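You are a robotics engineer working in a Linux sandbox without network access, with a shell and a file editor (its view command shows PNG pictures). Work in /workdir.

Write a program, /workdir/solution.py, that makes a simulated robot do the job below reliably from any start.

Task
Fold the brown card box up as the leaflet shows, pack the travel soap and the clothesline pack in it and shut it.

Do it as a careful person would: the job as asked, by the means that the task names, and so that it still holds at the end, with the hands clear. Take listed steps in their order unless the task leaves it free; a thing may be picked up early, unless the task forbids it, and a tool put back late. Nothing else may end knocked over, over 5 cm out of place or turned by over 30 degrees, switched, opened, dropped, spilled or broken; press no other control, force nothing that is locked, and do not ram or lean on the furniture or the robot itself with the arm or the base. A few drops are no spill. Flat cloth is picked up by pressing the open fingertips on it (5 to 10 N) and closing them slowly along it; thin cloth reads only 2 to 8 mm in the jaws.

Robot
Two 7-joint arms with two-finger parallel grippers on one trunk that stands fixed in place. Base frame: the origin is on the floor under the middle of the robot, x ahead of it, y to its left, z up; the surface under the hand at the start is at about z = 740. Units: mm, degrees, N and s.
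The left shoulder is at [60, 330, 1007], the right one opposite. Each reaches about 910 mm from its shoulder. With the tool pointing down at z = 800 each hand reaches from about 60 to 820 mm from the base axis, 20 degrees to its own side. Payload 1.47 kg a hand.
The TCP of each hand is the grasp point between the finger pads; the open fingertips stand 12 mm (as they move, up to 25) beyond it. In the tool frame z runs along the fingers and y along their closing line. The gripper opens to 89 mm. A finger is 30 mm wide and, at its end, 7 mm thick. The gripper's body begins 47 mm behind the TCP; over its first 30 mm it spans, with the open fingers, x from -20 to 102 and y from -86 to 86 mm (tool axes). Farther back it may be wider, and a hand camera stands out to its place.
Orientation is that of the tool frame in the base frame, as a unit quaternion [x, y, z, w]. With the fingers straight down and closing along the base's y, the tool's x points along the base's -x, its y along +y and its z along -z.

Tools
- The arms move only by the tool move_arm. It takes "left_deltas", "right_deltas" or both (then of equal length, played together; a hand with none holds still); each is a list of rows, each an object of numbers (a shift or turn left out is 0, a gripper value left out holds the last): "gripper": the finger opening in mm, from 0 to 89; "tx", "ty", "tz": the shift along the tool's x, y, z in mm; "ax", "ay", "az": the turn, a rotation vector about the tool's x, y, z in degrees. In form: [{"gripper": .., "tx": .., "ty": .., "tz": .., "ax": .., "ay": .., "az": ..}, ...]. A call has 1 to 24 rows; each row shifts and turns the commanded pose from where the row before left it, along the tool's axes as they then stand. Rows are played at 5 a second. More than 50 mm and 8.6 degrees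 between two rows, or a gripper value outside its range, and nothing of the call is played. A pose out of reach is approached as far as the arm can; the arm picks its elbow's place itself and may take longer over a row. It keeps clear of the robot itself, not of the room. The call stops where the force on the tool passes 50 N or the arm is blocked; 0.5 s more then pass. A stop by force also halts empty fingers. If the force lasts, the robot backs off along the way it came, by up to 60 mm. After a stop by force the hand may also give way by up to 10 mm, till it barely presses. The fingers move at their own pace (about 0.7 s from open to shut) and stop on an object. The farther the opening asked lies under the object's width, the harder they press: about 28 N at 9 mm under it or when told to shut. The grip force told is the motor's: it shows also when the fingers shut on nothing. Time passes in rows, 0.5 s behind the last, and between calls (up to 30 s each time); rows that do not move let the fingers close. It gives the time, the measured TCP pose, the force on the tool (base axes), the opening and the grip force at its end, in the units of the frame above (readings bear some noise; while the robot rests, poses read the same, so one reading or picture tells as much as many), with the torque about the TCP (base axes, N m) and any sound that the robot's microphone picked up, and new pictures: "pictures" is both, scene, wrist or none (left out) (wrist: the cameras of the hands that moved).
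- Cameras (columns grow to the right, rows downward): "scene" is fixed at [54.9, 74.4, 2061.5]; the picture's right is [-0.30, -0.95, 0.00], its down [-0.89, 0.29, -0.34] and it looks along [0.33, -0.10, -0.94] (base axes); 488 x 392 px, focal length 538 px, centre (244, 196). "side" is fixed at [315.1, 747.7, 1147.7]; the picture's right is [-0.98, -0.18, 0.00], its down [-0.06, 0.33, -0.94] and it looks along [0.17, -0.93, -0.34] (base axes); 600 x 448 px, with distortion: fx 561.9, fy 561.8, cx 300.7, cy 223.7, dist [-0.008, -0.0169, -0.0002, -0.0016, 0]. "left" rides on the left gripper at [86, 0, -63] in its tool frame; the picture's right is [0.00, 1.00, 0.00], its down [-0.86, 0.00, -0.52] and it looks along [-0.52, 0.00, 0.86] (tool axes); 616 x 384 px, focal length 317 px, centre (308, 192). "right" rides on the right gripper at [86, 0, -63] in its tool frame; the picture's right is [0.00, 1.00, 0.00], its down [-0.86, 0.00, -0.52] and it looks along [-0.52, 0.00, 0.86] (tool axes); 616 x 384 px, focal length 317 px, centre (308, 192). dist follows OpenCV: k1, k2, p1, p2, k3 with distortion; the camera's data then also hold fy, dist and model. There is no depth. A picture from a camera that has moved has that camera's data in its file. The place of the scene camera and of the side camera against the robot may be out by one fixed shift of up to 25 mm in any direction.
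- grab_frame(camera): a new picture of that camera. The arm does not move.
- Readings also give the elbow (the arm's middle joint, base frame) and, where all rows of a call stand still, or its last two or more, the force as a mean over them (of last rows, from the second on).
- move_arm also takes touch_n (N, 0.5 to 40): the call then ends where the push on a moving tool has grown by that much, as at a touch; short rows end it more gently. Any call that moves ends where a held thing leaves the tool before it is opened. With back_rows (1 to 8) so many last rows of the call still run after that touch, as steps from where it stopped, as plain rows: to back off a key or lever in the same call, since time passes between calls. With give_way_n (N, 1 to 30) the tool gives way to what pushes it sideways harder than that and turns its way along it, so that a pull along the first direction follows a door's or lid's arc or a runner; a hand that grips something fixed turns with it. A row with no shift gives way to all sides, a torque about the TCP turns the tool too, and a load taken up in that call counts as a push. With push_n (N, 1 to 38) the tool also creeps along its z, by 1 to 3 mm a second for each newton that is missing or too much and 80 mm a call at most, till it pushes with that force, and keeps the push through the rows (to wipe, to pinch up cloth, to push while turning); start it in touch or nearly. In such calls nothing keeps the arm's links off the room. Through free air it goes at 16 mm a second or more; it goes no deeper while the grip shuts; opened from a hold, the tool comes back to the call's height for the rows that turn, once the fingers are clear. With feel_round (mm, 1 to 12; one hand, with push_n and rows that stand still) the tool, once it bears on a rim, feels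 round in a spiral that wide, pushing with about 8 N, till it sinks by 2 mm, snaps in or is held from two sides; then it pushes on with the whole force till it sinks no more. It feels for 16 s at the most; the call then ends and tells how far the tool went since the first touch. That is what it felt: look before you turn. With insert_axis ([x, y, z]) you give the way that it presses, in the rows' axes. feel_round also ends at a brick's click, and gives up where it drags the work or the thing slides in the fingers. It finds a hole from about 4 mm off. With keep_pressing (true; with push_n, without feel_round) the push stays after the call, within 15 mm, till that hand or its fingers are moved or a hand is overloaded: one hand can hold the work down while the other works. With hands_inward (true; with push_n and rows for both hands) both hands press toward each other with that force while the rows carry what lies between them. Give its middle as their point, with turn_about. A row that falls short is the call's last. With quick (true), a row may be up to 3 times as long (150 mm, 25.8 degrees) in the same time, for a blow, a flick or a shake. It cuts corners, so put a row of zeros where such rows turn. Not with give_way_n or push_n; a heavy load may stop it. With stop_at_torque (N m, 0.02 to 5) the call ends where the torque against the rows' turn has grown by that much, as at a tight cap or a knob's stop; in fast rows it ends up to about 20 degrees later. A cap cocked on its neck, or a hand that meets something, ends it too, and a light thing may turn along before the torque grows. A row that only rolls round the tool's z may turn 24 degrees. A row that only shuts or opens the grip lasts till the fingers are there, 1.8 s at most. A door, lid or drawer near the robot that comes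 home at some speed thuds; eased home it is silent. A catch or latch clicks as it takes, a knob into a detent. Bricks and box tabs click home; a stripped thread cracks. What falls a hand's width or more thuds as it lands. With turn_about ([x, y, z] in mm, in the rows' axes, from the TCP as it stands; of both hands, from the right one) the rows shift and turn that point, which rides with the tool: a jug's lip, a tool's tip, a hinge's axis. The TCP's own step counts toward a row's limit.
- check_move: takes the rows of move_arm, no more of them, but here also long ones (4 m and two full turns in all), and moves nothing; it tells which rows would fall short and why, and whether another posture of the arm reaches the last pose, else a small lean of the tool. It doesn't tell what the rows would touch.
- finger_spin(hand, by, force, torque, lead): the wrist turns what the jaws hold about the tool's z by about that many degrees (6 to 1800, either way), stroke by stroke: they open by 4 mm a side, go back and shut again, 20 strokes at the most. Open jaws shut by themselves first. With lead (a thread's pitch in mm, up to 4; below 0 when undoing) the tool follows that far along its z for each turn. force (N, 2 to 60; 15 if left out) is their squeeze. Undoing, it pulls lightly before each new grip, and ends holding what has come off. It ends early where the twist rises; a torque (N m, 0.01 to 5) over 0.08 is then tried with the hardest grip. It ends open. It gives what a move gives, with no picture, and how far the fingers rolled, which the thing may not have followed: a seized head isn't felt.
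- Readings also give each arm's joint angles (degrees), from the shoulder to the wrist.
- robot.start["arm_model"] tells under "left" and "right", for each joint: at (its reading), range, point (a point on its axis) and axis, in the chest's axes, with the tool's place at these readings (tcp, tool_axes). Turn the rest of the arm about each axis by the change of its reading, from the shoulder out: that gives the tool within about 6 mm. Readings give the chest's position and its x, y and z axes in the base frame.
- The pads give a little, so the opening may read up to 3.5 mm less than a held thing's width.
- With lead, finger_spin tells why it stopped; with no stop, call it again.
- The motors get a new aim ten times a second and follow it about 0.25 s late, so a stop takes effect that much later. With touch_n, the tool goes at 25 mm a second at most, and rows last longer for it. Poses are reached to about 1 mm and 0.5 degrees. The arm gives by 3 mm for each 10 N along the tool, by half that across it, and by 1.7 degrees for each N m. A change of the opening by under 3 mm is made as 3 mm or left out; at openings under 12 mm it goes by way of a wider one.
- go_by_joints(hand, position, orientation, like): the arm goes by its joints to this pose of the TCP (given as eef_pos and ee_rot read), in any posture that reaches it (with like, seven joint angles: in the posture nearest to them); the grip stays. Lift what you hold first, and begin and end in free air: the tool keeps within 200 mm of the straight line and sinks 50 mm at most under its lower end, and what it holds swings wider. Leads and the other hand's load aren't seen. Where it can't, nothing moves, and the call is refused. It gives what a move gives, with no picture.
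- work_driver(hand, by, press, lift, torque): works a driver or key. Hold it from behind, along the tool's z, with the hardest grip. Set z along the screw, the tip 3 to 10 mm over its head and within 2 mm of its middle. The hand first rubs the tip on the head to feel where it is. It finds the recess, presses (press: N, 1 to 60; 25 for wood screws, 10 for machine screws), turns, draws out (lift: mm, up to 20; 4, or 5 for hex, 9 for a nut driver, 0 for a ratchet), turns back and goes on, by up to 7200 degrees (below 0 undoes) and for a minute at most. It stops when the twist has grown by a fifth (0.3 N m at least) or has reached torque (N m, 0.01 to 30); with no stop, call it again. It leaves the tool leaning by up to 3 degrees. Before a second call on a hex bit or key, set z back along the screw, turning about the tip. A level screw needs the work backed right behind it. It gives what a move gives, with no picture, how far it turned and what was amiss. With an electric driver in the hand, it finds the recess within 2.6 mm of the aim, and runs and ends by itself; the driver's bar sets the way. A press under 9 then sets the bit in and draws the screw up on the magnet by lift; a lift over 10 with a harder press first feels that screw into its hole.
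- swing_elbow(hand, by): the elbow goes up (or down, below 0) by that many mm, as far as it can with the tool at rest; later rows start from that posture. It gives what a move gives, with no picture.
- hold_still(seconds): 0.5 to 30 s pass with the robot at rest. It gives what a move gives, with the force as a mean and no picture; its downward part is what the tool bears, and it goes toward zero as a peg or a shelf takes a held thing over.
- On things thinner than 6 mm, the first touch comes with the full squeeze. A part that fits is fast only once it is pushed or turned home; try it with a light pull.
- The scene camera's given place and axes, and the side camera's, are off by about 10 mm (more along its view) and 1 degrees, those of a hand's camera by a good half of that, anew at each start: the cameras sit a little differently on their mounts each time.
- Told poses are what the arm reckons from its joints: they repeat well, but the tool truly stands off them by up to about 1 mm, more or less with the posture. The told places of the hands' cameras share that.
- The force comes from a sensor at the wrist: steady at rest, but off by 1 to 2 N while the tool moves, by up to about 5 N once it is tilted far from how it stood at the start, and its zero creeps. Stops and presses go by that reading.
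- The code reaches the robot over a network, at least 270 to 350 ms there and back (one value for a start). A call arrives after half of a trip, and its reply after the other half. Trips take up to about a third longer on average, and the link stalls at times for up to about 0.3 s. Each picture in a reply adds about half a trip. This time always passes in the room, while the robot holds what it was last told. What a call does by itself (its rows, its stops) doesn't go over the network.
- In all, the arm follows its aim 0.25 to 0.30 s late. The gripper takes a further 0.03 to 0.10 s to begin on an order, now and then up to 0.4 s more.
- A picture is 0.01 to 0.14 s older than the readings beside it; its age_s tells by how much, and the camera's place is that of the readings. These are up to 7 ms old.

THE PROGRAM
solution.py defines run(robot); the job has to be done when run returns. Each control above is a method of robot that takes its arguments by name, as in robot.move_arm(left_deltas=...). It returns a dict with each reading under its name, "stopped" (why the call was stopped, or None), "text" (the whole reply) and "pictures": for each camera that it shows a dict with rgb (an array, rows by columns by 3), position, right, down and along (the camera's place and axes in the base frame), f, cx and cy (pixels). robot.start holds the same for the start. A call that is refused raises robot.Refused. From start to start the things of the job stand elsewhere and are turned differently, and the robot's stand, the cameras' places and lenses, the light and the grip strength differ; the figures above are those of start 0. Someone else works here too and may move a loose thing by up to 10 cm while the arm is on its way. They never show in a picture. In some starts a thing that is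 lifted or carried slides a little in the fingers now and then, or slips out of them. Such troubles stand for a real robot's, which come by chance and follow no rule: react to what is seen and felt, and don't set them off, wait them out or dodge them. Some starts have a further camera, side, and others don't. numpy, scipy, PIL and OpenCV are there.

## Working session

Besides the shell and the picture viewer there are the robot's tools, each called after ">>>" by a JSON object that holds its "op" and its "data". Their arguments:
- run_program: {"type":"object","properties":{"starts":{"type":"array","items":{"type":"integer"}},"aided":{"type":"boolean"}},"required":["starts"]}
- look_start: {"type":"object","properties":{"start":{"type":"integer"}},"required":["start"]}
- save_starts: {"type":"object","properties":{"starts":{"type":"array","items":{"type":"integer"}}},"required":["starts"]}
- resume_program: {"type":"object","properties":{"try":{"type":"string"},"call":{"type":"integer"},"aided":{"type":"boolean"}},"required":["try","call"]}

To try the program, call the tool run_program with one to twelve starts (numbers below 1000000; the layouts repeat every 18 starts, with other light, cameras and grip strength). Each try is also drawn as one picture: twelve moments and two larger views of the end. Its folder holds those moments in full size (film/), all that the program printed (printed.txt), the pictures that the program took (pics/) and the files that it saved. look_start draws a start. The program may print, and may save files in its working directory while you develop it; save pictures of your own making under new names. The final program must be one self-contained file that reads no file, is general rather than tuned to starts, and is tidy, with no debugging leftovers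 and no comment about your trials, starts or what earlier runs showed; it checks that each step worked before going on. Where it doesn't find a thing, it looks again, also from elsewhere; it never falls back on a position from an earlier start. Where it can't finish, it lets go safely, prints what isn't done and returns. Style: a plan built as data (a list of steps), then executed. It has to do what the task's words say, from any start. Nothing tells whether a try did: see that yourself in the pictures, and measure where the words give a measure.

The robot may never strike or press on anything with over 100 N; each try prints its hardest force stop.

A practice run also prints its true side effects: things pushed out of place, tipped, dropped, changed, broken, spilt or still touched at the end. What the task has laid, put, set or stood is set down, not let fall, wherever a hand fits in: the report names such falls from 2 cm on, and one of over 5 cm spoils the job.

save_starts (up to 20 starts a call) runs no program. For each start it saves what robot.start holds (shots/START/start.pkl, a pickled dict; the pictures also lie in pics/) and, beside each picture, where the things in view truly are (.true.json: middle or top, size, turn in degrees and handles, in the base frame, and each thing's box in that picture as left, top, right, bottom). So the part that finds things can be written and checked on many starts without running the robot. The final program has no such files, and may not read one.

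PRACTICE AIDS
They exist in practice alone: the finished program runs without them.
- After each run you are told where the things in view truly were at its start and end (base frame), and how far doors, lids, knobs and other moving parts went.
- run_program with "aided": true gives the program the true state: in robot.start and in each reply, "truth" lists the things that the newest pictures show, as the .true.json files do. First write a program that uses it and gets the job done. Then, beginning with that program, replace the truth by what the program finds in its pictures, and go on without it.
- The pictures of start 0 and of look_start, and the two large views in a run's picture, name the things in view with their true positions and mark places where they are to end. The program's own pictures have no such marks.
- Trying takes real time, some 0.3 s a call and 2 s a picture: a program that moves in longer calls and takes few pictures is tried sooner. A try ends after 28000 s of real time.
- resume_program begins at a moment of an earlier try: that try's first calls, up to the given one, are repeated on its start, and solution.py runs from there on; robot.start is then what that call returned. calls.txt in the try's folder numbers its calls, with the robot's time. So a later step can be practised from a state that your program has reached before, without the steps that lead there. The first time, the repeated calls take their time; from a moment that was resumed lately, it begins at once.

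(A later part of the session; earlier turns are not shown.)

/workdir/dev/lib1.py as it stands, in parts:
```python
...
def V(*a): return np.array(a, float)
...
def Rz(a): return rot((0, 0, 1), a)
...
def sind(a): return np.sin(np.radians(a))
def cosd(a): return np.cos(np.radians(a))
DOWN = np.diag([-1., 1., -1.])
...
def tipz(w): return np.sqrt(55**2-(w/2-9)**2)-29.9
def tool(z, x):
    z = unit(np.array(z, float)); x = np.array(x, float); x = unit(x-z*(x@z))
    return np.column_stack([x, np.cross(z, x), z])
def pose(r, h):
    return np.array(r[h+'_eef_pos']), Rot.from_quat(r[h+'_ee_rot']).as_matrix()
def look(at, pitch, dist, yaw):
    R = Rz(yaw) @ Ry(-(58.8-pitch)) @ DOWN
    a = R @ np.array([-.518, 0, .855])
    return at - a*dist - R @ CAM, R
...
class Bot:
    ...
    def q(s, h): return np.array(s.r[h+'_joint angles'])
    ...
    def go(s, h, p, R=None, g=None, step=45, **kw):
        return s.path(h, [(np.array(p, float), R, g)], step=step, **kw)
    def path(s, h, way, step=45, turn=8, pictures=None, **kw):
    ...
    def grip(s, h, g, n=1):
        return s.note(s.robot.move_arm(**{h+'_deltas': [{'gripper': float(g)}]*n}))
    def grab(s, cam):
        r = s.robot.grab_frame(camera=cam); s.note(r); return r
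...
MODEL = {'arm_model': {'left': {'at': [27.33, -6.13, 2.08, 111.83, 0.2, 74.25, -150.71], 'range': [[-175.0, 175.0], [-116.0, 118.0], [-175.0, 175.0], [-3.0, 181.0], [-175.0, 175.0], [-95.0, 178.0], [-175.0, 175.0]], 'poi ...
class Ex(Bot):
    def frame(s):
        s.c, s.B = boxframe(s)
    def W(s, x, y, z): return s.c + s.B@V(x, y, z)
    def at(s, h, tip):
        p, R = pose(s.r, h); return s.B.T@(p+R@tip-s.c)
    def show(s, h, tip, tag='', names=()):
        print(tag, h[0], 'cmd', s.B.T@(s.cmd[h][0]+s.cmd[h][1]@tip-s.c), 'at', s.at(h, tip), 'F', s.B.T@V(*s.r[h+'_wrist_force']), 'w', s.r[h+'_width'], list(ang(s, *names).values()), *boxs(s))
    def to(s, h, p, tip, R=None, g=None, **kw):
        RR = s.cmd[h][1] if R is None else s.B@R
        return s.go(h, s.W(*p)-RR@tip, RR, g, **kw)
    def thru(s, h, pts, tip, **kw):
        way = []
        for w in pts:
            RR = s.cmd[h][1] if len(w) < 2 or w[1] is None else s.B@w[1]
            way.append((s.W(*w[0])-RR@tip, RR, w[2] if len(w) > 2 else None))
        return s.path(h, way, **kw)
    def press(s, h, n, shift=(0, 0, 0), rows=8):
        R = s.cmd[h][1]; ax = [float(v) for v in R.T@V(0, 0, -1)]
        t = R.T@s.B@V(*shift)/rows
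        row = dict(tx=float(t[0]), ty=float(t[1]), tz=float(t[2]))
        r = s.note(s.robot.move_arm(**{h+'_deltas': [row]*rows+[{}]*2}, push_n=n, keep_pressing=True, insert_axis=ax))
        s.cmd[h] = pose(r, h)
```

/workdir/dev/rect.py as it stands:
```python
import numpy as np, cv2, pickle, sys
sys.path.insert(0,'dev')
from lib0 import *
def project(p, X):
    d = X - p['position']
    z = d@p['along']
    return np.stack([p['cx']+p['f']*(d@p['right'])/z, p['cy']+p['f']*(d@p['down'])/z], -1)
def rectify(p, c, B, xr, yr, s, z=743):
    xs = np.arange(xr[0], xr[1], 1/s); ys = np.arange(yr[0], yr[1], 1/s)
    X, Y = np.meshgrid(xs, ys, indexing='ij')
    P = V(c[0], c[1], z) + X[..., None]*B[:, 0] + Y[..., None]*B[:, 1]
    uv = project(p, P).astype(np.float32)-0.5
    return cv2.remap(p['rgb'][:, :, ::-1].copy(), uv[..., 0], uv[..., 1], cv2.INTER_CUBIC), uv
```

>>> {"op": "run_program", "data": {"starts": [14], "aided": true}}

```text
start 14: the program ran to its end; ended at 62 s after 25 calls; force stops 0; side effects: kit box is still touched; picture: runs/012_start14/film.png
truly, at the start (base frame, mm): brown card box middle [523.0, -153.0, 741.0], turned 172.0 degrees; travel soap middle [465.0, 140.0, 753.0], turned -90.0 degrees; brown card box inside top [523.0, -155.0, 743.0], turned 172.0 degrees; clothesline pack middle [555.0, 140.0, 753.0], turned -90.0 degrees; blue goods tray middle [510.0, 140.0, 746.0], turned -90.0 degrees; brown card box right side middle [414.0, -138.0, 741.0], turned to -0.0 degrees (shut 90.0, open 0.0); brown card box right back ear middle [398.0, -249.0, 741.0], turned to 0.0 degrees (shut 90.0, open 0.0); brown card box back wall middle [507.0, -268.0, 741.0], turned to -0.0 degrees (shut 90.0, open 0.0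); brown card box right front ear middle [430.0, -26.0, 741.0], turned to -0.0 degrees (shut 90.0, open 0.0); brown card box right lid wing middle [392.0, -367.0, 741.0], turned to 0.0 degrees (shut 90.0, open 0.0); brown card box inner wall middle [548.0, 25.0, 741.0], turned to -0.0 degrees (shut 90.0, open 0.0); brown card box front wall middle [539.0, -39.0, 741.0], turned to -0.0 degrees (shut 90.0, open 0.0); brown card box lid middle [492.0, -377.0, 741.0], turned to 0.0 degrees (shut 90.0, open 0.0); brown card box wall top middle [544.0, -7.0, 741.0], turned to -0.0 degrees (shut 90.0, open 0.0); brown card box left side middle [633.0, -169.0, 741.0], turned to -0.0 degrees (shut 90.0, open 0.0); brown card box left back ear middle [617.0, -280.0, 741.0], turned to 0.0 degrees (shut 90.0, open 0.0)
truly, at the end (base frame, mm): brown card box middle [528.0, -154.0, 741.0], turned 173.0 degrees; travel soap middle [465.0, 140.0, 753.0], turned -90.0 degrees; brown card box inside top [527.0, -156.0, 743.0], turned 173.0 degrees; clothesline pack middle [555.0, 140.0, 753.0], turned -90.0 degrees; brown card box right side middle [418.0, -141.0, 745.0], turned to 7.8 degrees (shut 90.0, open 0.0); brown card box front wall middle [542.0, -39.0, 742.0], turned to 0.0 degrees (shut 90.0, open 0.0); brown card box right back ear middle [405.0, -252.0, 745.0], turned to 0.0 degrees (shut 90.0, open 0.0); brown card box left side middle [638.0, -168.0, 742.0], turned to 0.0 degrees (shut 90.0, open 0.0); brown card box wall top middle [546.0, -7.0, 742.0], turned to -0.0 degrees (shut 90.0, open 0.0); brown card box left front ear middle [651.0, -56.0, 742.0], turned to 0.0 degrees (shut 90.0, open 0.0); brown card box back wall middle [514.0, -269.0, 742.0], turned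 to 0.0 degrees (shut 90.0, open 0.0); brown card box right front ear middle [432.0, -29.0, 745.0], turned to 0.0 degrees (shut 90.0, open 0.0); brown card box inner wall middle [550.0, 25.0, 742.0], turned to -0.0 degrees (shut 90.0, open 0.0); brown card box left back ear middle [624.0, -279.0, 742.0], turned to 0.0 degrees (shut 90.0, open 0.0); brown card box right lid wing middle [401.0, -370.0, 742.0], turned to 0.0 degrees (shut 90.0, open 0.0); brown card box lid middle [500.0, -379.0, 742.0], turned to -0.0 degrees (shut 90.0, open 0.0)
truly, parts that move: brown card box right side turns from 90 (shut) to 0 (open) degrees: -0 at the start, -0 to 27.3 on the way, 7.8 at the end; brown card box right back ear turns from 90 (shut) to 0 (open) degrees: 0 at the start, 0 to 0 on the way, 0 at the end; brown card box back wall turns from 90 (shut) to 0 (open) degrees: -0 at the start, -0 to -0 on the way, 0 at the end; brown card box right front ear turns from 90 (shut) to 0 (open) degrees: -0 at the start, -0 to -0 on the way, 0 at the end; brown card box right lid wing turns from 90 (shut) to 0 (open) degrees: 0 at the start, 0 to 0 on the way, 0 at the end; brown card box inner wall turns from 90 (shut) to 0 (open) degrees: -0 at the start, -0 to -0 on the way, -0 at the end; brown card box front wall turns from 90 (shut) to 0 (open) degrees: -0 at the start, -0 to 0.1 on the way, 0 at the end; brown card box lid turns from 90 (shut) to 0 (open) degrees: 0 at the start, 0 to 0 on the way, -0 at the end
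 l cmd [-15. -40.   1.] at [-15.6 -40.4   3.7] F [ 1.7 -1.3  4.7] w 50.4 [] [523.0, -153.0, 741.0] 172.0 0
 l cmd [-14.3 -40.1   2.7] at [-14.3 -40.1   2.7] F [ 1.1 -0.6 27.1] w 52.5 [] [523.0, -153.0, 741.0] 172.0 0
   >> touch
down r cmd [146.   30.   -2.4] at [147.3  30.1  -0.6] F [3.2 0.7 5.6] w 88.8 [] [523.0, -153.0, 741.0] 172.0 0
in r cmd [132.   30.   -2.4] at [138.9  29.5  -0.7] F [12.3  0.1  7.6] w 89.1 [-0.0, 0.0] [523.0, -153.0, 741.0] 172.0 0
      l cmd [-14.3 -40.1   2.7] at [-14.1 -40.    2.7] F [ 0.3 -0.5 26.7] w 52.8 [] [523.0, -153.0, 741.0] 172.0 0
8 r cmd [130.2  30.    7.6] at [135.9  31.3   5.3] F [ 7.5 -0.3 -1.1] w 89.1 [5.9, 0.0] [526.0, -154.0, 741.0] 173.0 0
      l cmd [-14.3 -40.1   2.7] at [-15.1 -40.3   2.5] F [ 2.  -0.6 27.9] w 51.9 [] [526.0, -154.0, 741.0] 173.0 0
16 r cmd [128.   30.   15.2] at [134.2  31.5  13. ] F [ 9.4 -0.5 -1.7] w 89.1 [13.6, 0.0] [526.0, -154.0, 741.0] 173.0 0
      l cmd [-14.3 -40.1   2.7] at [-15.4 -40.3   2.5] F [ 0.9 -0.5 27.5] w 51.9 [] [526.0, -154.0, 741.0] 173.0 0
24 r cmd [125.   30.   22.2] at [130.6  32.1  19.7] F [ 9.   0.5 -1.3] w 89.1 [19.8, 0.0] [527.0, -154.0, 741.0] 173.0 0
      l cmd [-14.3 -40.1   2.7] at [-15.8 -40.3   2.4] F [ 0.3 -0.1 27.2] w 51.9 [] [527.0, -154.0, 741.0] 173.0 0
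32 r cmd [121.2  30.   28.7] at [127.3  31.8  27. ] F [9.8 1.5 0.4] w 89.1 [27.3, 0.0] [527.0, -154.0, 741.0] 173.0 0
      l cmd [-14.3 -40.1   2.7] at [-15.9 -40.3   2.4] F [ 0.2  0.1 27.1] w 51.9 [] [527.0, -154.0, 741.0] 173.0 0
 r cmd [110.  30.  33.] at [110.1  30.1  33.5] F [-0.2  0.1 -0.1] w 88.8 [7.8, 0.0] [528.0, -154.0, 741.0] 173.0 0
back r cmd [125.  30.  25.] at [124.9  30.   25.3] F [-0.   0.1  0.3] w 88.8 [7.8, 0.0] [528.0, -154.0, 741.0] 173.0 0
 r cmd [95. 30. 35.] at [94.4 30.1 35.9] F [ 0.5 -0.  -0.1] w 88.8 [7.8, 0.0] [528.0, -154.0, 741.0] 173.0 0
 r cmd [83. 30. 38.] at [82.6 30.2 38.8] F [ 0.4 -0.1 -0.3] w 88.8 [7.8, 0.0] [528.0, -154.0, 741.0] 173.0 0
off r cmd [130.  30.  30.] at [129.8  29.9  30.8] F [-0.  -0.4 -0.2] w 88.8 [7.8, 0.0] [528.0, -154.0, 741.0] 173.0 0
off r cmd [130.  30.  30.] at [129.7  30.2  30.7] F [ 0.1  0.1 -0.4] w 88.8 [7.8, 0.0] [528.0, -154.0, 741.0] 173.0 0
```

```bash
cd /workdir
cat > dev/e8.py <<'EOF'
def run(robot):
    b = Ex(robot); b.frame()
    N = ('right side',)
    # gripper outline: right camera looks at the left hand
    out = []
    b.go('left', V(430, 150, 900), DOWN)
    b.go('right', *look(V(430, 150, 935), 25, 230, 90)); print(b.q('right'))
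    for R, g in ((Rz(90)@DOWN, 89), (Rz(90)@DOWN, 55), (Rz(90)@DOWN, 0), (Rz(180)@DOWN, 0)):
        b.go('left', V(430, 150, 900), R, g); b.grip('left', g)
        r = b.grab('right'); out.append((r['pictures']['right'], pose(b.r, 'left'), b.r['left_width']))
    pickle.dump(out, open('grip.pkl', 'wb'))
    tl = V(12, 0, tipz(20))
    b.go('right', b.W(100, 200, 250), DOWN)
    b.to('left', (-5, -35, 150), tl, tool((0, sind(20), -cosd(20)), (0, -1, 0)), 20)
    b.to('left', (-5, -35, 15), tl)
    b.to('left', (-5, -35, 1), tl, step=3)
    b.press('left', 34, (14, -5, 0)); b.show('left', tl)
    y0 = 35
    for name, R, g, tip in (
        ('pad3', tool((-sind(3), 0, -cosd(3)), (0, 1, 0)), 89, V(0, 44.5, tipz(89))),
        ('out0', tool((0, 0, -1), (0, 1, 0)), 0, V(0, -7, tipz(0))),
        ('out-8', tool((sind(8), 0, -cosd(8)), (0, 1, 0)), 0, V(0, -7, tipz(0))),
        ('out+8', tool((-sind(8), 0, -cosd(8)), (0, 1, 0)), 0, V(0, -7, tipz(0))),
        ):
        print('=====', name); b.frame()
        b.to('right', (150, y0, 60), tip, R, g)
        b.to('right', (148, y0, 8), tip)
        if name == 'pad3': b.grab('right')
        b.to('right', (148, y0, -5), tip, touch_n=2, step=1)
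        z0 = b.at('right', tip)[2]
        b.thru('right', [((146, y0, z0-2),), ((133, y0, z0-2),)], tip, step=4); b.show('right', tip, 'in', N)
        b.thru('right', [((133, y0, z0+6),), ((132, y0, z0+12),), ((131, y0, z0+17),)], tip); b.show('right', tip, 'up', N)
        b.to('right', (131, y0, z0+17), tip);b.to('right', (131, y0, z0+17), tip); b.to('right', (131, y0, z0+17), tip); b.show('right', tip, 'wait', N)
        b.to('right', (150, y0, 10), tip); b.show('right', tip, 'off', N)
EOF
cat dev/lib1.py dev/e8.py > solution.py
```

```text
(no output)
```

>>> {"op": "run_program", "data": {"starts": [14], "aided": true}}

```text
start 14: the program ran to its end; ended at 97 s after 57 calls; force stops 0; side effects: kit box is still touched; picture: runs/013_start14/film.png
truly, at the start (base frame, mm): brown card box middle [523.0, -153.0, 741.0], turned 172.0 degrees; travel soap middle [465.0, 140.0, 753.0], turned -90.0 degrees; brown card box inside top [523.0, -155.0, 743.0], turned 172.0 degrees; clothesline pack middle [555.0, 140.0, 753.0], turned -90.0 degrees; blue goods tray middle [510.0, 140.0, 746.0], turned -90.0 degrees; brown card box right side middle [414.0, -138.0, 741.0], turned to -0.0 degrees (shut 90.0, open 0.0); brown card box right back ear middle [398.0, -249.0, 741.0], turned to 0.0 degrees (shut 90.0, open 0.0); brown card box back wall middle [507.0, -268.0, 741.0], turned to -0.0 degrees (shut 90.0, open 0.0); brown card box right front ear middle [430.0, -26.0, 741.0], turned to -0.0 degrees (shut 90.0, open 0.0); brown card box right lid wing middle [392.0, -367.0, 741.0], turned to 0.0 degrees (shut 90.0, open 0.0); brown card box inner wall middle [548.0, 25.0, 741.0], turned to -0.0 degrees (shut 90.0, open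 0.0); brown card box front wall middle [539.0, -39.0, 741.0], turned to -0.0 degrees (shut 90.0, open 0.0); brown card box lid middle [492.0, -377.0, 741.0], turned to 0.0 degrees (shut 90.0, open 0.0); brown card box wall top middle [544.0, -7.0, 741.0], turned to -0.0 degrees (shut 90.0, open 0.0); brown card box left side middle [633.0, -169.0, 741.0], turned to -0.0 degrees (shut 90.0, open 0.0); brown card box left back ear middle [617.0, -280.0, 741.0], turned to 0.0 degrees (shut 90.0, open 0.0)
truly, at the end (base frame, mm): brown card box middle [525.0, -154.0, 741.0], turned 173.0 degrees; travel soap middle [465.0, 140.0, 753.0], turned -90.0 degrees; brown card box inside top [525.0, -156.0, 743.0], turned 173.0 degrees; clothesline pack middle [555.0, 140.0, 753.0], turned -90.0 degrees; brown card box right side middle [415.0, -140.0, 741.0], turned to 0.0 degrees (shut 90.0, open 0.0); brown card box front wall middle [539.0, -39.0, 742.0], turned to 0.0 degrees (shut 90.0, open 0.0); brown card box right back ear middle [401.0, -252.0, 742.0], turned to 0.0 degrees (shut 90.0, open 0.0); brown card box left side middle [635.0, -168.0, 742.0], turned to 0.0 degrees (shut 90.0, open 0.0); brown card box wall top middle [543.0, -7.0, 742.0], turned to -0.0 degrees (shut 90.0, open 0.0); brown card box left front ear middle [648.0, -56.0, 742.0], turned to 0.0 degrees (shut 90.0, open 0.0); brown card box right front ear middle [429.0, -29.0, 742.0], turned to 0.0 degrees (shut 90.0, open 0.0); brown card box inner wall middle [547.0, 25.0, 742.0], turned to -0.0 degrees (shut 90.0, open 0.0); brown card box back wall middle [511.0, -269.0, 741.0], turned to 0.0 degrees (shut 90.0, open 0.0); brown card box left back ear middle [621.0, -279.0, 742.0], turned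 to 0.0 degrees (shut 90.0, open 0.0); brown card box right lid wing middle [398.0, -370.0, 742.0], turned to 0.0 degrees (shut 90.0, open 0.0); brown card box lid middle [497.0, -379.0, 741.0], turned to -0.0 degrees (shut 90.0, open 0.0)
truly, parts that move: brown card box right side turns from 90 (shut) to 0 (open) degrees: -0 at the start, -0 to 14.3 on the way, 0 at the end; brown card box right back ear turns from 90 (shut) to 0 (open) degrees: 0 at the start, 0 to 0 on the way, 0 at the end; brown card box back wall turns from 90 (shut) to 0 (open) degrees: -0 at the start, -0 to -0 on the way, 0 at the end; brown card box right front ear turns from 90 (shut) to 0 (open) degrees: -0 at the start, -0 to -0 on the way, 0 at the end; brown card box right lid wing turns from 90 (shut) to 0 (open) degrees: 0 at the start, 0 to 0 on the way, 0 at the end; brown card box inner wall turns from 90 (shut) to 0 (open) degrees: -0 at the start, -0 to -0 on the way, -0 at the end; brown card box front wall turns from 90 (shut) to 0 (open) degrees: -0 at the start, -0 to -0 on the way, 0 at the end; brown card box lid turns from 90 (shut) to 0 (open) degrees: 0 at the start, 0 to 0 on the way, -0 at the end
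[ 53.9  -4.4 -16.3 120.6  35.1  47.4 107. ]
 l cmd [ -4.  -34.2   3.2] at [ -4.  -34.2   3.2] F [-1.3 -0.7 33.1] w 21.6 [] [523.0, -153.0, 741.0] 172.0 0
===== pad3
   >> touch
in r cmd [133.  35.  -2.] at [139.3  35.5  -0.4] F [11.1 -0.4  7.6] w 89.1 [-0.0] [523.0, -153.0, 741.0] 172.0 0
up r cmd [131.  35.  17.] at [136.7  35.8  13.6] F [ 8.8 -1.2 -1.6] w 89.1 [14.2] [524.0, -153.0, 741.0] 172.0 0
wait r cmd [131.  35.  17.] at [136.6  36.   13.6] F [ 8.5 -1.3 -1.5] w 89.1 [14.3] [524.0, -154.0, 741.0] 172.0 0
off r cmd [150.  35.  10.] at [150.6  34.7   9.3] F [-0.   0.2 -0.1] w 88.8 [0.1] [524.0, -154.0, 741.0] 172.0 0
===== out0
   >> touch
in r cmd [133.   35.   -2.8] at [138.8  33.9  -0.8] F [13.8 -1.2 10.9] w 0.0 [0.0] [524.0, -154.0, 741.0] 172.0 0
up r cmd [131.   35.   16.2] at [136.1  35.2  13.2] F [ 7.7 -2.1 -2.3] w 0.0 [13.7] [524.0, -154.0, 741.0] 173.0 0
wait r cmd [131.   35.   16.2] at [135.9  35.4  13.2] F [ 7.9 -1.6 -1.6] w 0.0 [13.7] [524.0, -154.0, 741.0] 173.0 0
off r cmd [150.  35.  10.] at [149.2  35.4  10.1] F [-0.2 -0.3  0.3] w 0.0 [0.1] [524.0, -154.0, 741.0] 173.0 0
===== out-8
   >> touch
in r cmd [133.   35.   -3.2] at [139.   34.   -1.3] F [14.5 -1.  13.2] w 0.0 [0.0] [524.0, -154.0, 741.0] 173.0 0
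up r cmd [131.   35.   15.8] at [136.5  35.2  12.2] F [ 7.5 -2.1 -2.1] w 0.0 [13.1] [525.0, -154.0, 741.0] 173.0 0
wait r cmd [131.   35.   15.8] at [136.3  35.3  12.3] F [ 7.1 -1.7 -2.3] w 0.0 [13.2] [525.0, -154.0, 741.0] 173.0 0
off r cmd [150.  35.  10.] at [149.   35.    9.6] F [-0.1 -0.1 -0.3] w 0.0 [0.1] [525.0, -154.0, 741.0] 173.0 0
===== out+8
   >> touch
in r cmd [133.  35.  -1.] at [134.9  34.2   2.3] F [ 8.   0.6 14.1] w 0.0 [-0.0] [525.0, -154.0, 741.0] 173.0 0
up r cmd [131.  35.  18.] at [130.4  34.8  17.9] F [ 0.2 -0.3 -0.2] w 0.0 [-0.0] [525.0, -154.0, 741.0] 173.0 0
wait r cmd [131.  35.  18.] at [130.6  35.   17.5] F [ 0.   0.  -0.2] w 0.0 [0.0] [525.0, -154.0, 741.0] 173.0 0
off r cmd [150.  35.  10.] at [149.6  35.3  10. ] F [-0.3 -0.  -0.3] w 0.0 [0.0] [525.0, -154.0, 741.0] 173.0 0
```

```bash
cd /workdir; python3 -c "
import sys; sys.path.insert(0,'dev')
from rect import *
g=pickle.load(open('runs/013_start14/grip.pkl','rb'))
outs=[]
for k,(p,(t,R),w) in enumerate(g):
    s=2.2
    us=np.arange(-100,115,1/s) if k==3 else np.arange(-95,95,1/s); zs=np.arange(-130,35,1/s)
    Z,U=np.meshgrid(zs,us,indexing='ij')
    P=t+U[...,None]*R[:,0 if k==3 else 1]+Z[...,None]*R[:,2]
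    uv=project(p,P).astype(np.float32)-.5
    im=cv2.remap(p['rgb'][:,:,::-1].copy(),uv[...,0],uv[...,1],cv2.INTER_CUBIC)
    im=(255*(im/255.)**.6).astype(np.uint8)
    for u in range(-80,101,20):
        x=int((u-us[0])*s); cv2.line(im,(x,0),(x,im.shape[0]),(0,200,255),1); cv2.putText(im,str(u),(x-10,12),0,.4,(0,0,255))
    for z in range(-120,35,20):
        y=int((z-zs[0])*s); cv2.line(im,(0,y),(im.shape[1],y),(0,200,255),1); cv2.putText(im,str(z),(0,y),0,.4,(0,0,255))
    outs.append(im)
cv2.imwrite('view/a.png',np.hstack(outs))
"
```

```text
(no output)
```

View /workdir/view/a.png

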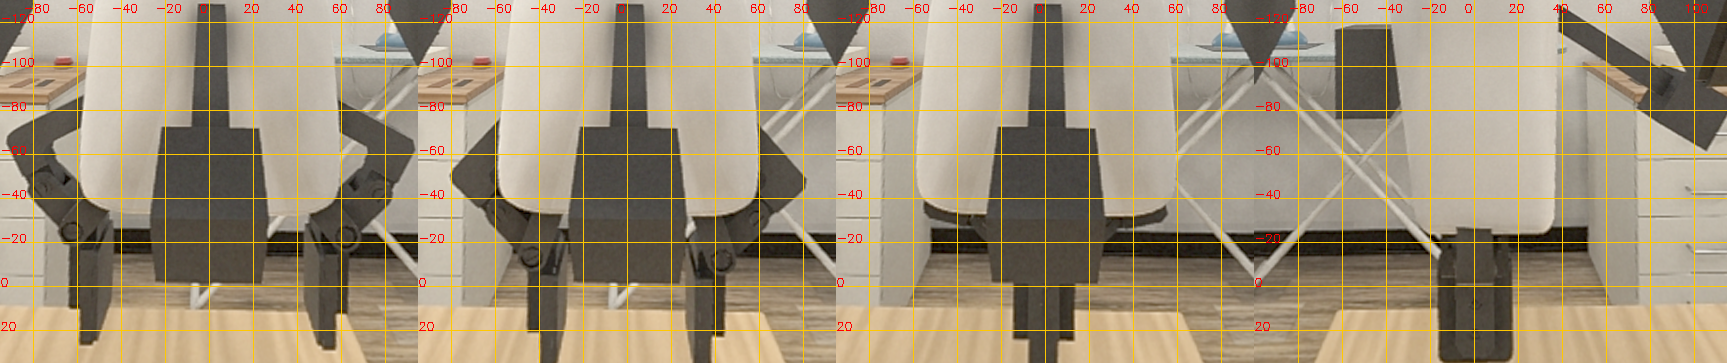

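```bash
cd /workdir
cat > dev/motion.py <<'EOF'
import cv2
import numpy as np
from scipy.spatial.transform import Rotation

# ---------------------------------------------------------------- geometry


def vec(*a):
    return np.array(a, float)


def unit(v):
    return np.asarray(v, float) / np.linalg.norm(v)


def sin(deg):
    return np.sin(np.radians(deg))


def cos(deg):
    return np.cos(np.radians(deg))


def atan(y, x):
    return np.degrees(np.arctan2(y, x))


def wrap(deg, period=360):
    return (deg + period / 2) % period - period / 2


def turn(rotvec):
    return Rotation.from_rotvec(rotvec, degrees=True).as_matrix()


def rotvec(R):
    return Rotation.from_matrix(R).as_rotvec(degrees=True)


X, Y, Z = np.eye(3)


def aim(fingers, camera):
    """Tool axes with the fingers along one direction and the camera towards another."""
    z = unit(fingers)
    x = unit(camera - z * (camera @ z))
    return np.column_stack([x, np.cross(z, x), z])


def lean(towards, deg):
    """Direction of fingers that point down from a hand leaning towards a side."""
    return -towards * sin(deg) - Z * cos(deg)


class Frame:
    """A place on the table: origin and turn about the vertical."""

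    def __init__(self, origin, yaw):
        self.origin, self.yaw, self.axes = np.array(origin, float), float(yaw), turn(Z * yaw)

    def world(self, p):
        return self.origin + np.asarray(p, float) @ self.axes.T

    def local(self, p):
        return (np.asarray(p, float) - self.origin) @ self.axes


class Failed(Exception):
    """A step did not work."""


# ---------------------------------------------------------------- the arms

FINGER_WIDTH, TIP_THICK, FINGER_THICK = 30.0, 7.0, 13.0
CAMERA_AT, CAMERA_ALONG = vec(86, 0, -63), vec(-0.518, 0, 0.855)
ROWS_A_CALL = 24
ARM_GIVE = 0.65     # mm that a fingertip gives way for each newton


def fingertips(opening=0.0):
    """The point between the fingertips in the tool frame; the linkage moves it as the jaws open."""
    return vec(0, 0, np.sqrt(55 ** 2 - (opening / 2 - 9) ** 2) - 29.9)


class Chain:
    """Kinematics of one arm."""

    def __init__(self, start, side):
        model = start["arm_model"][side]
        origin, axes = np.array(start["chest position"]), np.array(start["chest axes"]).T
        self.zero = np.array(model["at"])
        self.points = np.array(model["point"]) @ axes.T + origin
        self.axes = np.array([unit(a) for a in model["axis"]]) @ axes.T
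        self.tcp = axes @ model["tcp"] + origin
        self.tool = turn(rotvec(axes @ np.array(model["tool_axes"]).T))

    def forward(self, q):
        R, t, points, axes = np.eye(3), np.zeros(3), [], []
        for point, axis, step in zip(self.points, self.axes, turn(self.axes * (q - self.zero)[:, None])):
            points.append(R @ point + t)
            axes.append(R @ axis)
            t, R = t + R @ (point - step @ point), R @ step
        return R @ self.tcp + t, R @ self.tool, np.array(points), np.array(axes)

    def inverse(self, p, R, q, steps=8):
        """Joints near q for a pose, drawn towards an upright elbow; the last joint may run past its stop."""
        q = np.array(q, float)
        for _ in range(steps):
            at, tool, points, axes = self.forward(q)
            J = np.vstack([np.cross(axes, at - points).T / 300, axes.T])
            back = J.T @ np.linalg.inv(J @ J.T + 1e-3 * np.eye(6))
            dq = back @ np.r_[(p - at) / 300, np.radians(rotvec(R @ tool.T))]
            dq -= (np.eye(7) - back @ J) @ (np.radians(q) * vec(0, 0, 0.3, 0, 0.1, 0, 0))
            q += np.degrees(dq * min(1, 0.4 / max(np.abs(dq).max(), 1e-9)))
        return q


class Arm:
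    """One arm. Places are those of a point on the tool, in a frame on the table."""

    def __init__(self, rig, side):
        self.rig, self.side, self.sign = rig, side, 1 if side == "left" else -1
        self.chain = Chain(rig.start, side)
        self.frame, self.point = Frame((0, 0, 0), 0), fingertips()
        self.zero = np.zeros(3)
        self.sync()

    def read(self, name):
        return np.array(self.rig.state[f"{self.side}_{name}"])

    def pose(self):
        return self.read("eef_pos"), Rotation.from_quat(self.read("ee_rot")).as_matrix()

    def sync(self):
        self.p, self.R = self.pose()

    def use(self, frame, point=None):
        self.frame, self.point = frame, fingertips() if point is None else point

    def at(self):
        p, R = self.pose()
        return self.frame.local(p + R @ self.point)

    def aimed(self):
        return self.frame.local(self.p + self.R @ self.point)

    def axes(self):
        return self.frame.axes.T @ self.R

    def tare(self):
        self.zero = self.read("wrist_force")

    def force(self):
        """The force on the tool since the last tare."""
        return (self.read("wrist_force") - self.zero) @ self.frame.axes

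    def rows(self, place, axes, grip, step, fast_turn=8.0):
        """Rows from the commanded pose to the next one; the wrist rolls the way its stop allows."""
        R0, p0 = self.R, self.p + self.R @ self.point
        R1, p1 = R0 if axes is None else self.frame.axes @ axes, self.frame.world(place)
        normal = np.cross(R0[:, 2], R1[:, 2])
        swing = normal * atan(np.linalg.norm(normal), R0[:, 2] @ R1[:, 2]) / max(np.linalg.norm(normal), 1e-9)
        rest = (turn(swing) @ R0).T @ R1
        roll = atan(rest[1, 0], rest[0, 0])

        def pose(part):
            R = turn(swing * part) @ R0 @ turn(Z * roll * part)
            return p0 + (p1 - p0) * part - R @ self.point, R

        if abs(roll) > 30:
            q = self.read("joint angles")
            for part in np.linspace(0, 1, 7)[1:]:
                q = self.chain.inverse(*pose(part), q)
            if abs(q[6]) > 180:
                roll += 360 * np.sign(q[6]) * self.sign
        count = int(np.ceil(max(np.linalg.norm(p1 - p0) / step, np.hypot(np.linalg.norm(swing), roll) / fast_turn, 1)))
        rows = []
        for i in range(1, count + 1):
            p, R = pose(i / count)
            values = np.r_[self.R.T @ (p - self.p), rotvec(self.R.T @ R)]
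            rows.append(dict(zip(("tx", "ty", "tz", "ax", "ay", "az"), map(float, values))))
            if grip is not None:
                rows[-1]["gripper"] = float(grip)
            self.p, self.R = p, R
        return rows

    def play(self, rows, **options):
        """Plays rows; tells whether a touch that was asked for ended them."""
        for i in range(0, len(rows), ROWS_A_CALL):
            reply = self.rig.do("move_arm", **{f"{self.side}_deltas": rows[i:i + ROWS_A_CALL]}, **options)
            if reply["stopped"] or "out of reach" in reply["text"]:
                short = np.linalg.norm(self.pose()[0] - self.p)
                self.sync()
                if reply["stopped"] and "as was asked" in reply["stopped"]:
                    return True
                if reply["stopped"] or short > 6:
                    raise Failed(f"the {self.side} arm fell short: {reply['stopped'] or 'out of reach'}")
        return False

    def follow(self, way, step=40.0, grip=None, **options):
        """Goes through a list of (place, tool axes or None)."""
        return self.play([row for place, axes in way for row in self.rows(place, axes, grip, step)], **options)

    def go(self, place, axes=None, **options):
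        return self.follow([(place, axes)], **options)

    def shift(self, by, **options):
        return self.go(self.aimed() + by, **options)

    def grip(self, opening):
        self.play([{"gripper": float(opening)}])

    def travel(self, place, axes, height, grip=None):
        """Goes up to a clear height, across, and down to a place."""
        self.sync()
        here, over = self.aimed(), vec(place[0], place[1], max(height, place[2]))
        if here[2] < height - 5:
            self.go(vec(here[0], here[1], height))
        self.go(over, axes, grip=grip)
        self.sync()
        self.go(place, axes)

    def settle(self, place, tries=2, within=0.8, only=(1, 1, 1)):
        """Corrects the command till the tool, loaded or not, stands at a place."""
        for _ in range(tries):
            miss = (place - self.at()) * only
            if np.linalg.norm(miss) < within:
                break
            self.shift(miss * min(1, 10 / np.linalg.norm(miss)), step=4)

    def press(self, newtons, shift=(0, 0, 0), rows=5):
        """Presses straight down, and goes on pressing while the other hand works."""
        step = dict(zip(("tx", "ty", "tz"), map(float, self.R.T @ self.frame.axes @ shift / rows)))
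        self.play([step] * rows + [{}] * 2, push_n=float(newtons), keep_pressing=True,
                  insert_axis=[float(v) for v in -self.R[2]])
        self.sync()


class Rig:
    """The robot, its latest readings and the sounds heard."""

    def __init__(self, robot):
        self.robot, self.start, self.state = robot, robot.start, robot.start
        self.left, self.right = Arm(self, "left"), Arm(self, "right")

    def do(self, call, **arguments):
        reply = getattr(self.robot, call)(**arguments)
        if "left_eef_pos" in reply:
            self.state = reply
        return reply
EOF
cat > dev/fold.py <<'EOF'

# ---------------------------------------------------------------- the box
# Box frame: origin on the table under the middle of the floor, y towards the lid, z up.

CARD = 3.0
HALF_X, HALF_Y, WALL = 81.5, 86.5, 58.0
EAR_Y = 83.3
SPRING = 19.0       # degrees that a crease springs back
HOLD = 34.0         # newtons with which one hand holds the box down


def hold_down(arm, box, spot, side, tilt=20, camera=None, height=130):
    """Sets the shut fingers on the box's floor, the hand leaning to one side, and presses."""
    axes = aim(lean(side, tilt), side if camera is None else camera)
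    corner = X * np.sign(-axes[2, 0]) * 12
    arm.use(box, fingertips() + corner)
    arm.travel(vec(*spot, 14), axes, height, grip=0)
    arm.tare()
    arm.go(vec(*spot, 0), step=4)
    arm.press(14)
    brace(arm, np.zeros(3))


def brace(arm, against):
    """Presses with the full force, and sideways against a push that is to come."""
    for _ in range(3):
        force = arm.force()
        drag = force * (1, 1, 0) * HOLD / max(force[2], 8) + against
        if force[2] > HOLD - 6 and np.linalg.norm(drag) < 2:
            return
        arm.press(HOLD, drag * 1.3 * ARM_GIVE)
        log('brace', arm)
    if arm.force()[2] < HOLD / 2:
        raise Failed("the box is not held down")


def let_go(arm, height=130):
    arm.sync()
    arm.go(arm.aimed() + Z * 12, step=4)
    arm.sync()
    log('let go', arm)
    arm.go(arm.aimed() * (1, 1, 0) + Z * height)


def lift_edge(arm, box, hinge, out, length, camera, stages, height=130):
    """Pushes a fingertip against the edge of a flat panel, and takes the edge up along its arc by friction.

    stages: (angle, push towards the crease in newtons, lean of the hand outwards)."""
    hinge = vec(*hinge, CARD / 2)

    def axes(tilt):
        return aim(lean(out, tilt), camera)

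    def ray(angle):
        return out * cos(angle) + Z * sin(angle)

    _, push, tilt = stages[0]
    arm.use(box, fingertips() + Y * np.sign(-out @ axes(0)[:, 1]) * TIP_THICK)
    foot = hinge * (1, 1, 0) + out * length
    arm.travel(foot + out * 9 + Z * 8, axes(tilt), height, grip=0)
    arm.tare()
    arm.settle(foot + out * 9 + Z * 8, tries=1)
    arm.follow([(foot + out * 7 - Z * 3, None), (foot - out * (push * ARM_GIVE + 1) - Z * 3, None)], step=4)
    log('in', arm)
    radius, angle = length - push * ARM_GIVE - 1, -4.5 / length * 57.3
    gap = (arm.at() - foot) @ out
    radius += np.clip(gap, -4, 4)
    for goal, push, tilt in stages[1:]:
        count = int(np.ceil(np.radians(goal - angle) * length / 8))
        arm.follow([(hinge + radius * ray(a), axes(tilt) if a == goal else None)
                    for a in np.linspace(angle, goal, count + 1)[1:]])
        angle = goal
        reach = arm.at() - hinge
        felt = arm.force() @ unit(reach)
        log(f'arc {goal} N={felt:.1f} r={np.linalg.norm(reach):.1f} th={atan(reach[2], reach @ out):.0f}', arm)
        radius += np.clip((felt - push) * ARM_GIVE, -4, 4)


def fold_side(rig, box, sx):
    arm, out = rig.right, X * sx
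    brace(rig.left, out * 3)
    lift_edge(arm, box, (sx * HALF_X, 38), out, WALL, Y,
              [(0, 9, -4), (14, 8, -4), (30, 6, -2), (46, 3, 0), (60, 0, 2)])
    high = 46.0
    over = 88 + SPRING
    end = vec(sx * (HALF_X + (high - CARD / 2) * cos(over) / sin(over) + CARD / 2), 38, high)
    arm.follow([(vec(sx * (HALF_X + 14), 38, high + 1), None), (end, None)], step=6)
    log('over', arm)
    arm.settle(end)
    log('over', arm)
    arm.go(vec(sx * (HALF_X + 18), 38, high), step=8)
    log('back', arm)


def fold_ear(arm, box, sx, sy):
    hinge = vec(sx * HALF_X, sy * EAR_Y, 24)

    def place(angle, gap=0.0):
        along, normal = vec(-sx * sin(angle), sy * cos(angle), 0), vec(sx * cos(angle), sy * sin(angle), 0)
        stand_off = CARD / 2 + 11 * abs(cos(angle)) + FINGER_WIDTH / 2 * abs(sin(angle))
        return hinge + along * (44 if angle > 90 else 38) + normal * (stand_off + gap)

    arm.use(box)
    arm.travel(place(0, 16), aim(-Z, Y * sy), 90, grip=0)
    arm.tare()
    over = 93 + SPRING
    arm.follow([(place(a), None) for a in np.linspace(0, over, 10)], step=10)
    arm.settle(place(over))
    log('ear', arm)
    arm.go(place(78), step=10)
    arm.go(arm.aimed() * (1, 1, 0) + Z * 90)
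    log('ear off', arm)


def park(arm, box, place, camera):
    arm.use(box)
    arm.travel(vec(*place), aim(-Z, camera), place[2])
EOF
cat > dev/harness.py <<'EOF'

import pickle
np.set_printoptions(precision=1, suppress=True, linewidth=220)
TRUTH = {}
SHORT = {'right side': 'R', 'left side': 'L', 'right back ear': 'rb', 'left back ear': 'lb', 'right front ear': 'rf', 'left front ear': 'lf',
         'front wall': 'F', 'wall top': 'T', 'inner wall': 'I', 'back wall': 'B', 'lid': 'D', 'right lid wing': 'rw', 'left lid wing': 'lw', 'lid flap': 'fl'}
WATCH = []
FRESH = set()
def take_truth(r):
    t = r.get('truth')
    if t:
        if isinstance(t, dict): t = t.get('things', t)
        FRESH.clear()
        for x in t:
            n = x['name'].replace('brown card box ', ''); n = SHORT.get(n, n); TRUTH[n] = x; FRESH.add(n)
_do = Rig.do
NCALL = [0]
def do(self, call, **a):
    r = _do(self, call, **a); take_truth(r); NCALL[0] += 1
    for ln in r['text'].split('\n'):
        if not any(ln.startswith(k) for k in ('time_s', 'left_', 'right_', 'chest', 'taken', 'pictures', 'right joints', 'left joints')) and 'as was asked' not in ln:
            print('   >>', ln[:200])
    return r
Rig.do = do
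def true_box():
    b = TRUTH['brown card box']; c = vec(*b['centre'][:2], 740)
    ps = [(vec(*TRUTH[n]['pivot'][:2]) - c[:2], a) for n, a in (('R', 0), ('L', 180), ('F', -90), ('B', 90)) if n in FRESH]
    return Frame(c, b['yaw'])
def angles():
    b = TRUTH.get('brown card box')
    if not b: return ''
    return ' '.join(f"{n}{'=' if n in FRESH else '~'}{TRUTH[n]['now']:.0f}" for n in WATCH if n in TRUTH) + f" box {b['centre'][0]:.0f},{b['centre'][1]:.0f},{b['yaw']:.0f}" + (f" tilt {b['tilt']}" if b['tilt'] else '')
def log(tag, arm=None):
    if arm is None: print(tag, angles())
    else: print(tag, arm.side[0], 'at', arm.at(), 'd', arm.aimed() - arm.at(), 'F', arm.force(), angles())
def watch(*n): WATCH[:] = n
def begin(robot):
    if 'arm_model' not in robot.start: robot.start.update(MODEL)
    take_truth(robot.start)
    return Rig(robot)
def mark(rig, tag):
    print('##', tag, 'call', NCALL[0], 'qL', rig.left.read('joint angles').round(), 'qR', rig.right.read('joint angles').round())
EOF
tail -n +1 dev/lib1.py | grep '^MODEL' >> dev/harness.py
cat > dev/t1.py <<'EOF'
def run(robot):
    rig = begin(robot); L, R = rig.left, rig.right
    box = true_box()
    park(R, box, (60, 200, 200), Y)
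    rig.do('grab_frame', camera='scene')
    hold_down(L, box, (0, -40), -Y)
    watch('R', 'L')
    fold_side(rig, box, 1); mark(rig, 'side1')
    fold_side(rig, true_box(), -1); mark(rig, 'side2')
    watch('R', 'L', 'rb', 'lb', 'rf', 'lf')
    fold_ear(R, true_box(), -1, 1)
    fold_ear(R, true_box(), 1, 1)
    let_go(L)
    park(L, box, (0, -160, 150), -Y)
    rig.do('grab_frame', camera='scene')
    hold_down(R, true_box(), (0, 25), Y)
    fold_ear(L, true_box(), -1, -1)
    fold_ear(L, true_box(), 1, -1); mark(rig, 'ears')
EOF
cat > dev/build.sh <<'EOF'
#!/bin/bash
cd /workdir; cat dev/motion.py $( [ -f dev/vision.py ] && echo dev/vision.py ) dev/fold.py dev/harness.py "$@" > solution.py; python3 -m py_compile solution.py
EOF
chmod +x dev/build.sh; dev/build.sh dev/t1.py
cat > dev/last.sh <<'EOF'
#!/bin/bash
cd /workdir; d=$(ls -d runs/* | tail -1); echo $d; cut -c1-${2:-170} $d/printed.txt | head -${1:-40}
EOF
chmod +x dev/last.sh
```

```text
(no output)
```

>>> {"op": "run_program", "data": {"starts": [14], "aided": true}}

```text
start 14: the program ran to its end; ended at 134 s after 68 calls; force stops 0; side effects: kit box is still touched; picture: runs/014_start14/film.png
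truly, at the start (base frame, mm): brown card box middle [523.0, -153.0, 741.0], turned 172.0 degrees; travel soap middle [465.0, 140.0, 753.0], turned -90.0 degrees; brown card box inside top [523.0, -155.0, 743.0], turned 172.0 degrees; clothesline pack middle [555.0, 140.0, 753.0], turned -90.0 degrees; blue goods tray middle [510.0, 140.0, 746.0], turned -90.0 degrees; brown card box right side middle [414.0, -138.0, 741.0], turned to -0.0 degrees (shut 90.0, open 0.0); brown card box right back ear middle [398.0, -249.0, 741.0], turned to 0.0 degrees (shut 90.0, open 0.0); brown card box back wall middle [507.0, -268.0, 741.0], turned to -0.0 degrees (shut 90.0, open 0.0); brown card box right front ear middle [430.0, -26.0, 741.0], turned to -0.0 degrees (shut 90.0, open 0.0); brown card box right lid wing middle [392.0, -367.0, 741.0], turned to 0.0 degrees (shut 90.0, open 0.0); brown card box inner wall middle [548.0, 25.0, 741.0], turned to -0.0 degrees (shut 90.0, open 0.0); brown card box front wall middle [539.0, -39.0, 741.0], turned to -0.0 degrees (shut 90.0, open 0.0); brown card box lid middle [492.0, -377.0, 741.0], turned to 0.0 degrees (shut 90.0, open 0.0); brown card box wall top middle [544.0, -7.0, 741.0], turned to -0.0 degrees (shut 90.0, open 0.0); brown card box left side middle [633.0, -169.0, 741.0], turned to -0.0 degrees (shut 90.0, open 0.0); brown card box left back ear middle [617.0, -280.0, 741.0], turned to 0.0 degrees (shut 90.0, open 0.0)
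truly, at the end (base frame, mm): brown card box middle [521.0, -148.0, 741.0], turned 172.0 degrees; travel soap middle [465.0, 140.0, 753.0], turned -90.0 degrees; brown card box inside top [520.0, -150.0, 743.0], turned 172.0 degrees; clothesline pack middle [555.0, 140.0, 753.0], turned -90.0 degrees; brown card box back wall middle [505.0, -263.0, 741.0], turned to 0.0 degrees (shut 90.0, open 0.0); brown card box right side middle [411.0, -134.0, 747.0], turned to 10.1 degrees (shut 90.0, open 0.0); brown card box left side middle [630.0, -163.0, 746.0], turned to 9.3 degrees (shut 90.0, open 0.0); brown card box front wall middle [536.0, -34.0, 742.0], turned to 0.0 degrees (shut 90.0, open 0.0); brown card box right front ear middle [426.0, -22.0, 747.0], turned to 0.0 degrees (shut 90.0, open 0.0); brown card box wall top middle [540.0, -1.0, 742.0], turned to -0.0 degrees (shut 90.0, open 0.0); brown card box inner wall middle [545.0, 30.0, 742.0], turned to -0.0 degrees (shut 90.0, open 0.0); brown card box right back ear middle [397.0, -245.0, 747.0], turned to 0.0 degrees (shut 90.0, open 0.0); brown card box left back ear middle [615.0, -275.0, 746.0], turned to 0.0 degrees (shut 90.0, open 0.0); brown card box left front ear middle [645.0, -51.0, 746.0], turned to 0.0 degrees (shut 90.0, open 0.0); brown card box lid middle [490.0, -373.0, 741.0], turned to -0.0 degrees (shut 90.0, open 0.0); blue goods tray middle [510.0, 140.0, 746.0], turned -90.0 degrees
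truly, parts that move: brown card box right side turns from 90 (shut) to 0 (open) degrees: -0 at the start, -0 to 24.2 on the way, 10.1 at the end; brown card box right back ear turns from 90 (shut) to 0 (open) degrees: 0 at the start, 0 to 0 on the way, 0 at the end; brown card box back wall turns from 90 (shut) to 0 (open) degrees: -0 at the start, -0 to -0 on the way, 0 at the end; brown card box right front ear turns from 90 (shut) to 0 (open) degrees: -0 at the start, -0 to -0 on the way, 0 at the end; brown card box right lid wing turns from 90 (shut) to 0 (open) degrees: 0 at the start, 0 to 0 on the way, 0 at the end; brown card box inner wall turns from 90 (shut) to 0 (open) degrees: -0 at the start, -0 to -0 on the way, -0 at the end; brown card box front wall turns from 90 (shut) to 0 (open) degrees: -0 at the start, -0 to -0 on the way, 0 at the end; brown card box lid turns from 90 (shut) to 0 (open) degrees: 0 at the start, 0 to 0 on the way, -0 at the end
 [ 0.7  0.8 -0. ] F [ 0.1 -0.4 -0.5] R=10 L=0 box 525,-154,172
## side1 call 21 qL [45. 42. -6. 95. 37. 35. 94.] qR [ 29.  -0.  -4. 148.  -2.  31. 124.]
brace l at [ -2.  -38.4   3.5] d [0. 0. 0.] F [ 4.9 -1.8 34.7] R=10 L=0 box 525,-154,172
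brace l at [ -2.  -38.4   3.5] d [0. 0. 0.] F [ 1.9  1.  34.4] R=10 L=0 box 525,-154,172
in r at [-138.2   38.2   -0.5] d [ 5.5 -0.2 -2.5] F [-9.  -0.5 -0.1] R=10 L=1 box 525,-154,172
arc 14 N=8.3 r=54.6 th=14 r at [-134.5   39.    14.7] d [ 4.6 -1.  -1.2] F [-8.9 -0.6 -1.4] R=10 L=16 box 524,-154,172
arc 30 N=6.2 r=54.3 th=29 r at [-128.9   39.4   28. ] d [ 4.1 -1.4 -1.5] F [-7.  -0.2  0.1] R=10 L=30 box 524,-154,172
arc 46 N=-0.4 r=50.3 th=46 r at [-116.3   38.2   37.8] d [ 0.  -0.2 -0.2] F [ 0.5  0.6 -0.1] R=10 L=9 box 524,-154,172
arc 60 N=-0.7 r=47.7 th=59 r at [-105.7   37.9   42.5] d [0.3 0.1 0.5] F [ 0.5  0.1 -0.5] R=10 L=9 box 524,-154,172
over r at [-70.1  38.3  46. ] d [ 0.7 -0.3 -0. ] F [0.6 0.1 0.4] R=10 L=9 box 524,-154,172
over r at [-70.1  38.3  46. ] d [ 0.7 -0.3 -0. ] F [0.6 0.1 0.4] R=10 L=9 box 524,-154,172
back r at [-99.8  38.5  45.9] d [ 0.3 -0.5  0.1] F [ 0.2  0.5 -0.3] R=10 L=9 box 524,-154,172
## side2 call 34 qL [45. 42. -6. 95. 37. 36. 94.] qR [ 21.  33. -10.  99.   8.  51. 105.]
ear r at [-33.4  85.6  23.6] d [-0.  -0.7  0.4] F [ 0.   0.6 -0.6] R=10 L=9 rb=0 lb=0 rf=0 lf=0 box 524,-154,172
ear off r at [-47.8 109.4  89.8] d [-0.3 -0.2  0.2] F [ 0.6  0.7 -0.2] R=10 L=9 rb=0 lb=0 rf=0 lf=0 box 524,-154,172
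ear r at [33.3 84.3 24.1] d [ 0.1  0.6 -0.1] F [-0.1 -0.3  0.5] R=10 L=9 rb=0 lb=0 rf=0 lf=0 box 524,-154,172
ear off r at [ 48.3 108.7  90.1] d [-0.1  0.6 -0.1] F [-0.5  0.1  0.5] R=10 L=9 rb=0 lb=0 rf=0 lf=0 box 525,-154,172
let go l at [  0.1 -40.1   3.6] d [0. 0. 0.] F [-5.2  4.8 17.2] R=10 L=9 rb=0 lb=0 rf=0 lf=0 box 523,-153,172
brace r at [-0.3 23.8  2.2] d [0. 0. 0.] F [-0.5 -1.1 34.5] R=10 L=9 rb=0 lb=0 rf=0 lf=0 box 521,-148,172
ear l at [-33.4 -84.3  23.6] d [-0.  -0.6  0.4] F [ 0.2 -0.1  0.4] R=10 L=9 rb=0 lb=0 rf=0 lf=0 box 521,-148,172
ear off l at [ -47.9 -108.7   89.5] d [-0.3 -0.6  0.5] F [-0.1 -0.7 -0.5] R=10 L=9 rb=0 lb=0 rf=0 lf=0 box 521,-148,172
ear l at [ 33.9 -85.   23.5] d [ 1.  -0.1  0.3] F [-0.3 -0.2 -0.2] R=10 L=9 rb=0 lb=0 rf=0 lf=0 box 521,-148,172
ear off l at [  47.4 -109.4   90.3] d [ 0.8  0.2 -0.3] F [-0.3 -0.5  0. ] R=10 L=9 rb=0 lb=0 rf=0 lf=0 box 521,-148,172
## ears call 68 qL [ 56.  26. -18. 103.  10.  52. 116.] qR [ 21.  20.  -5. 131.  48.  27.  72.]
```

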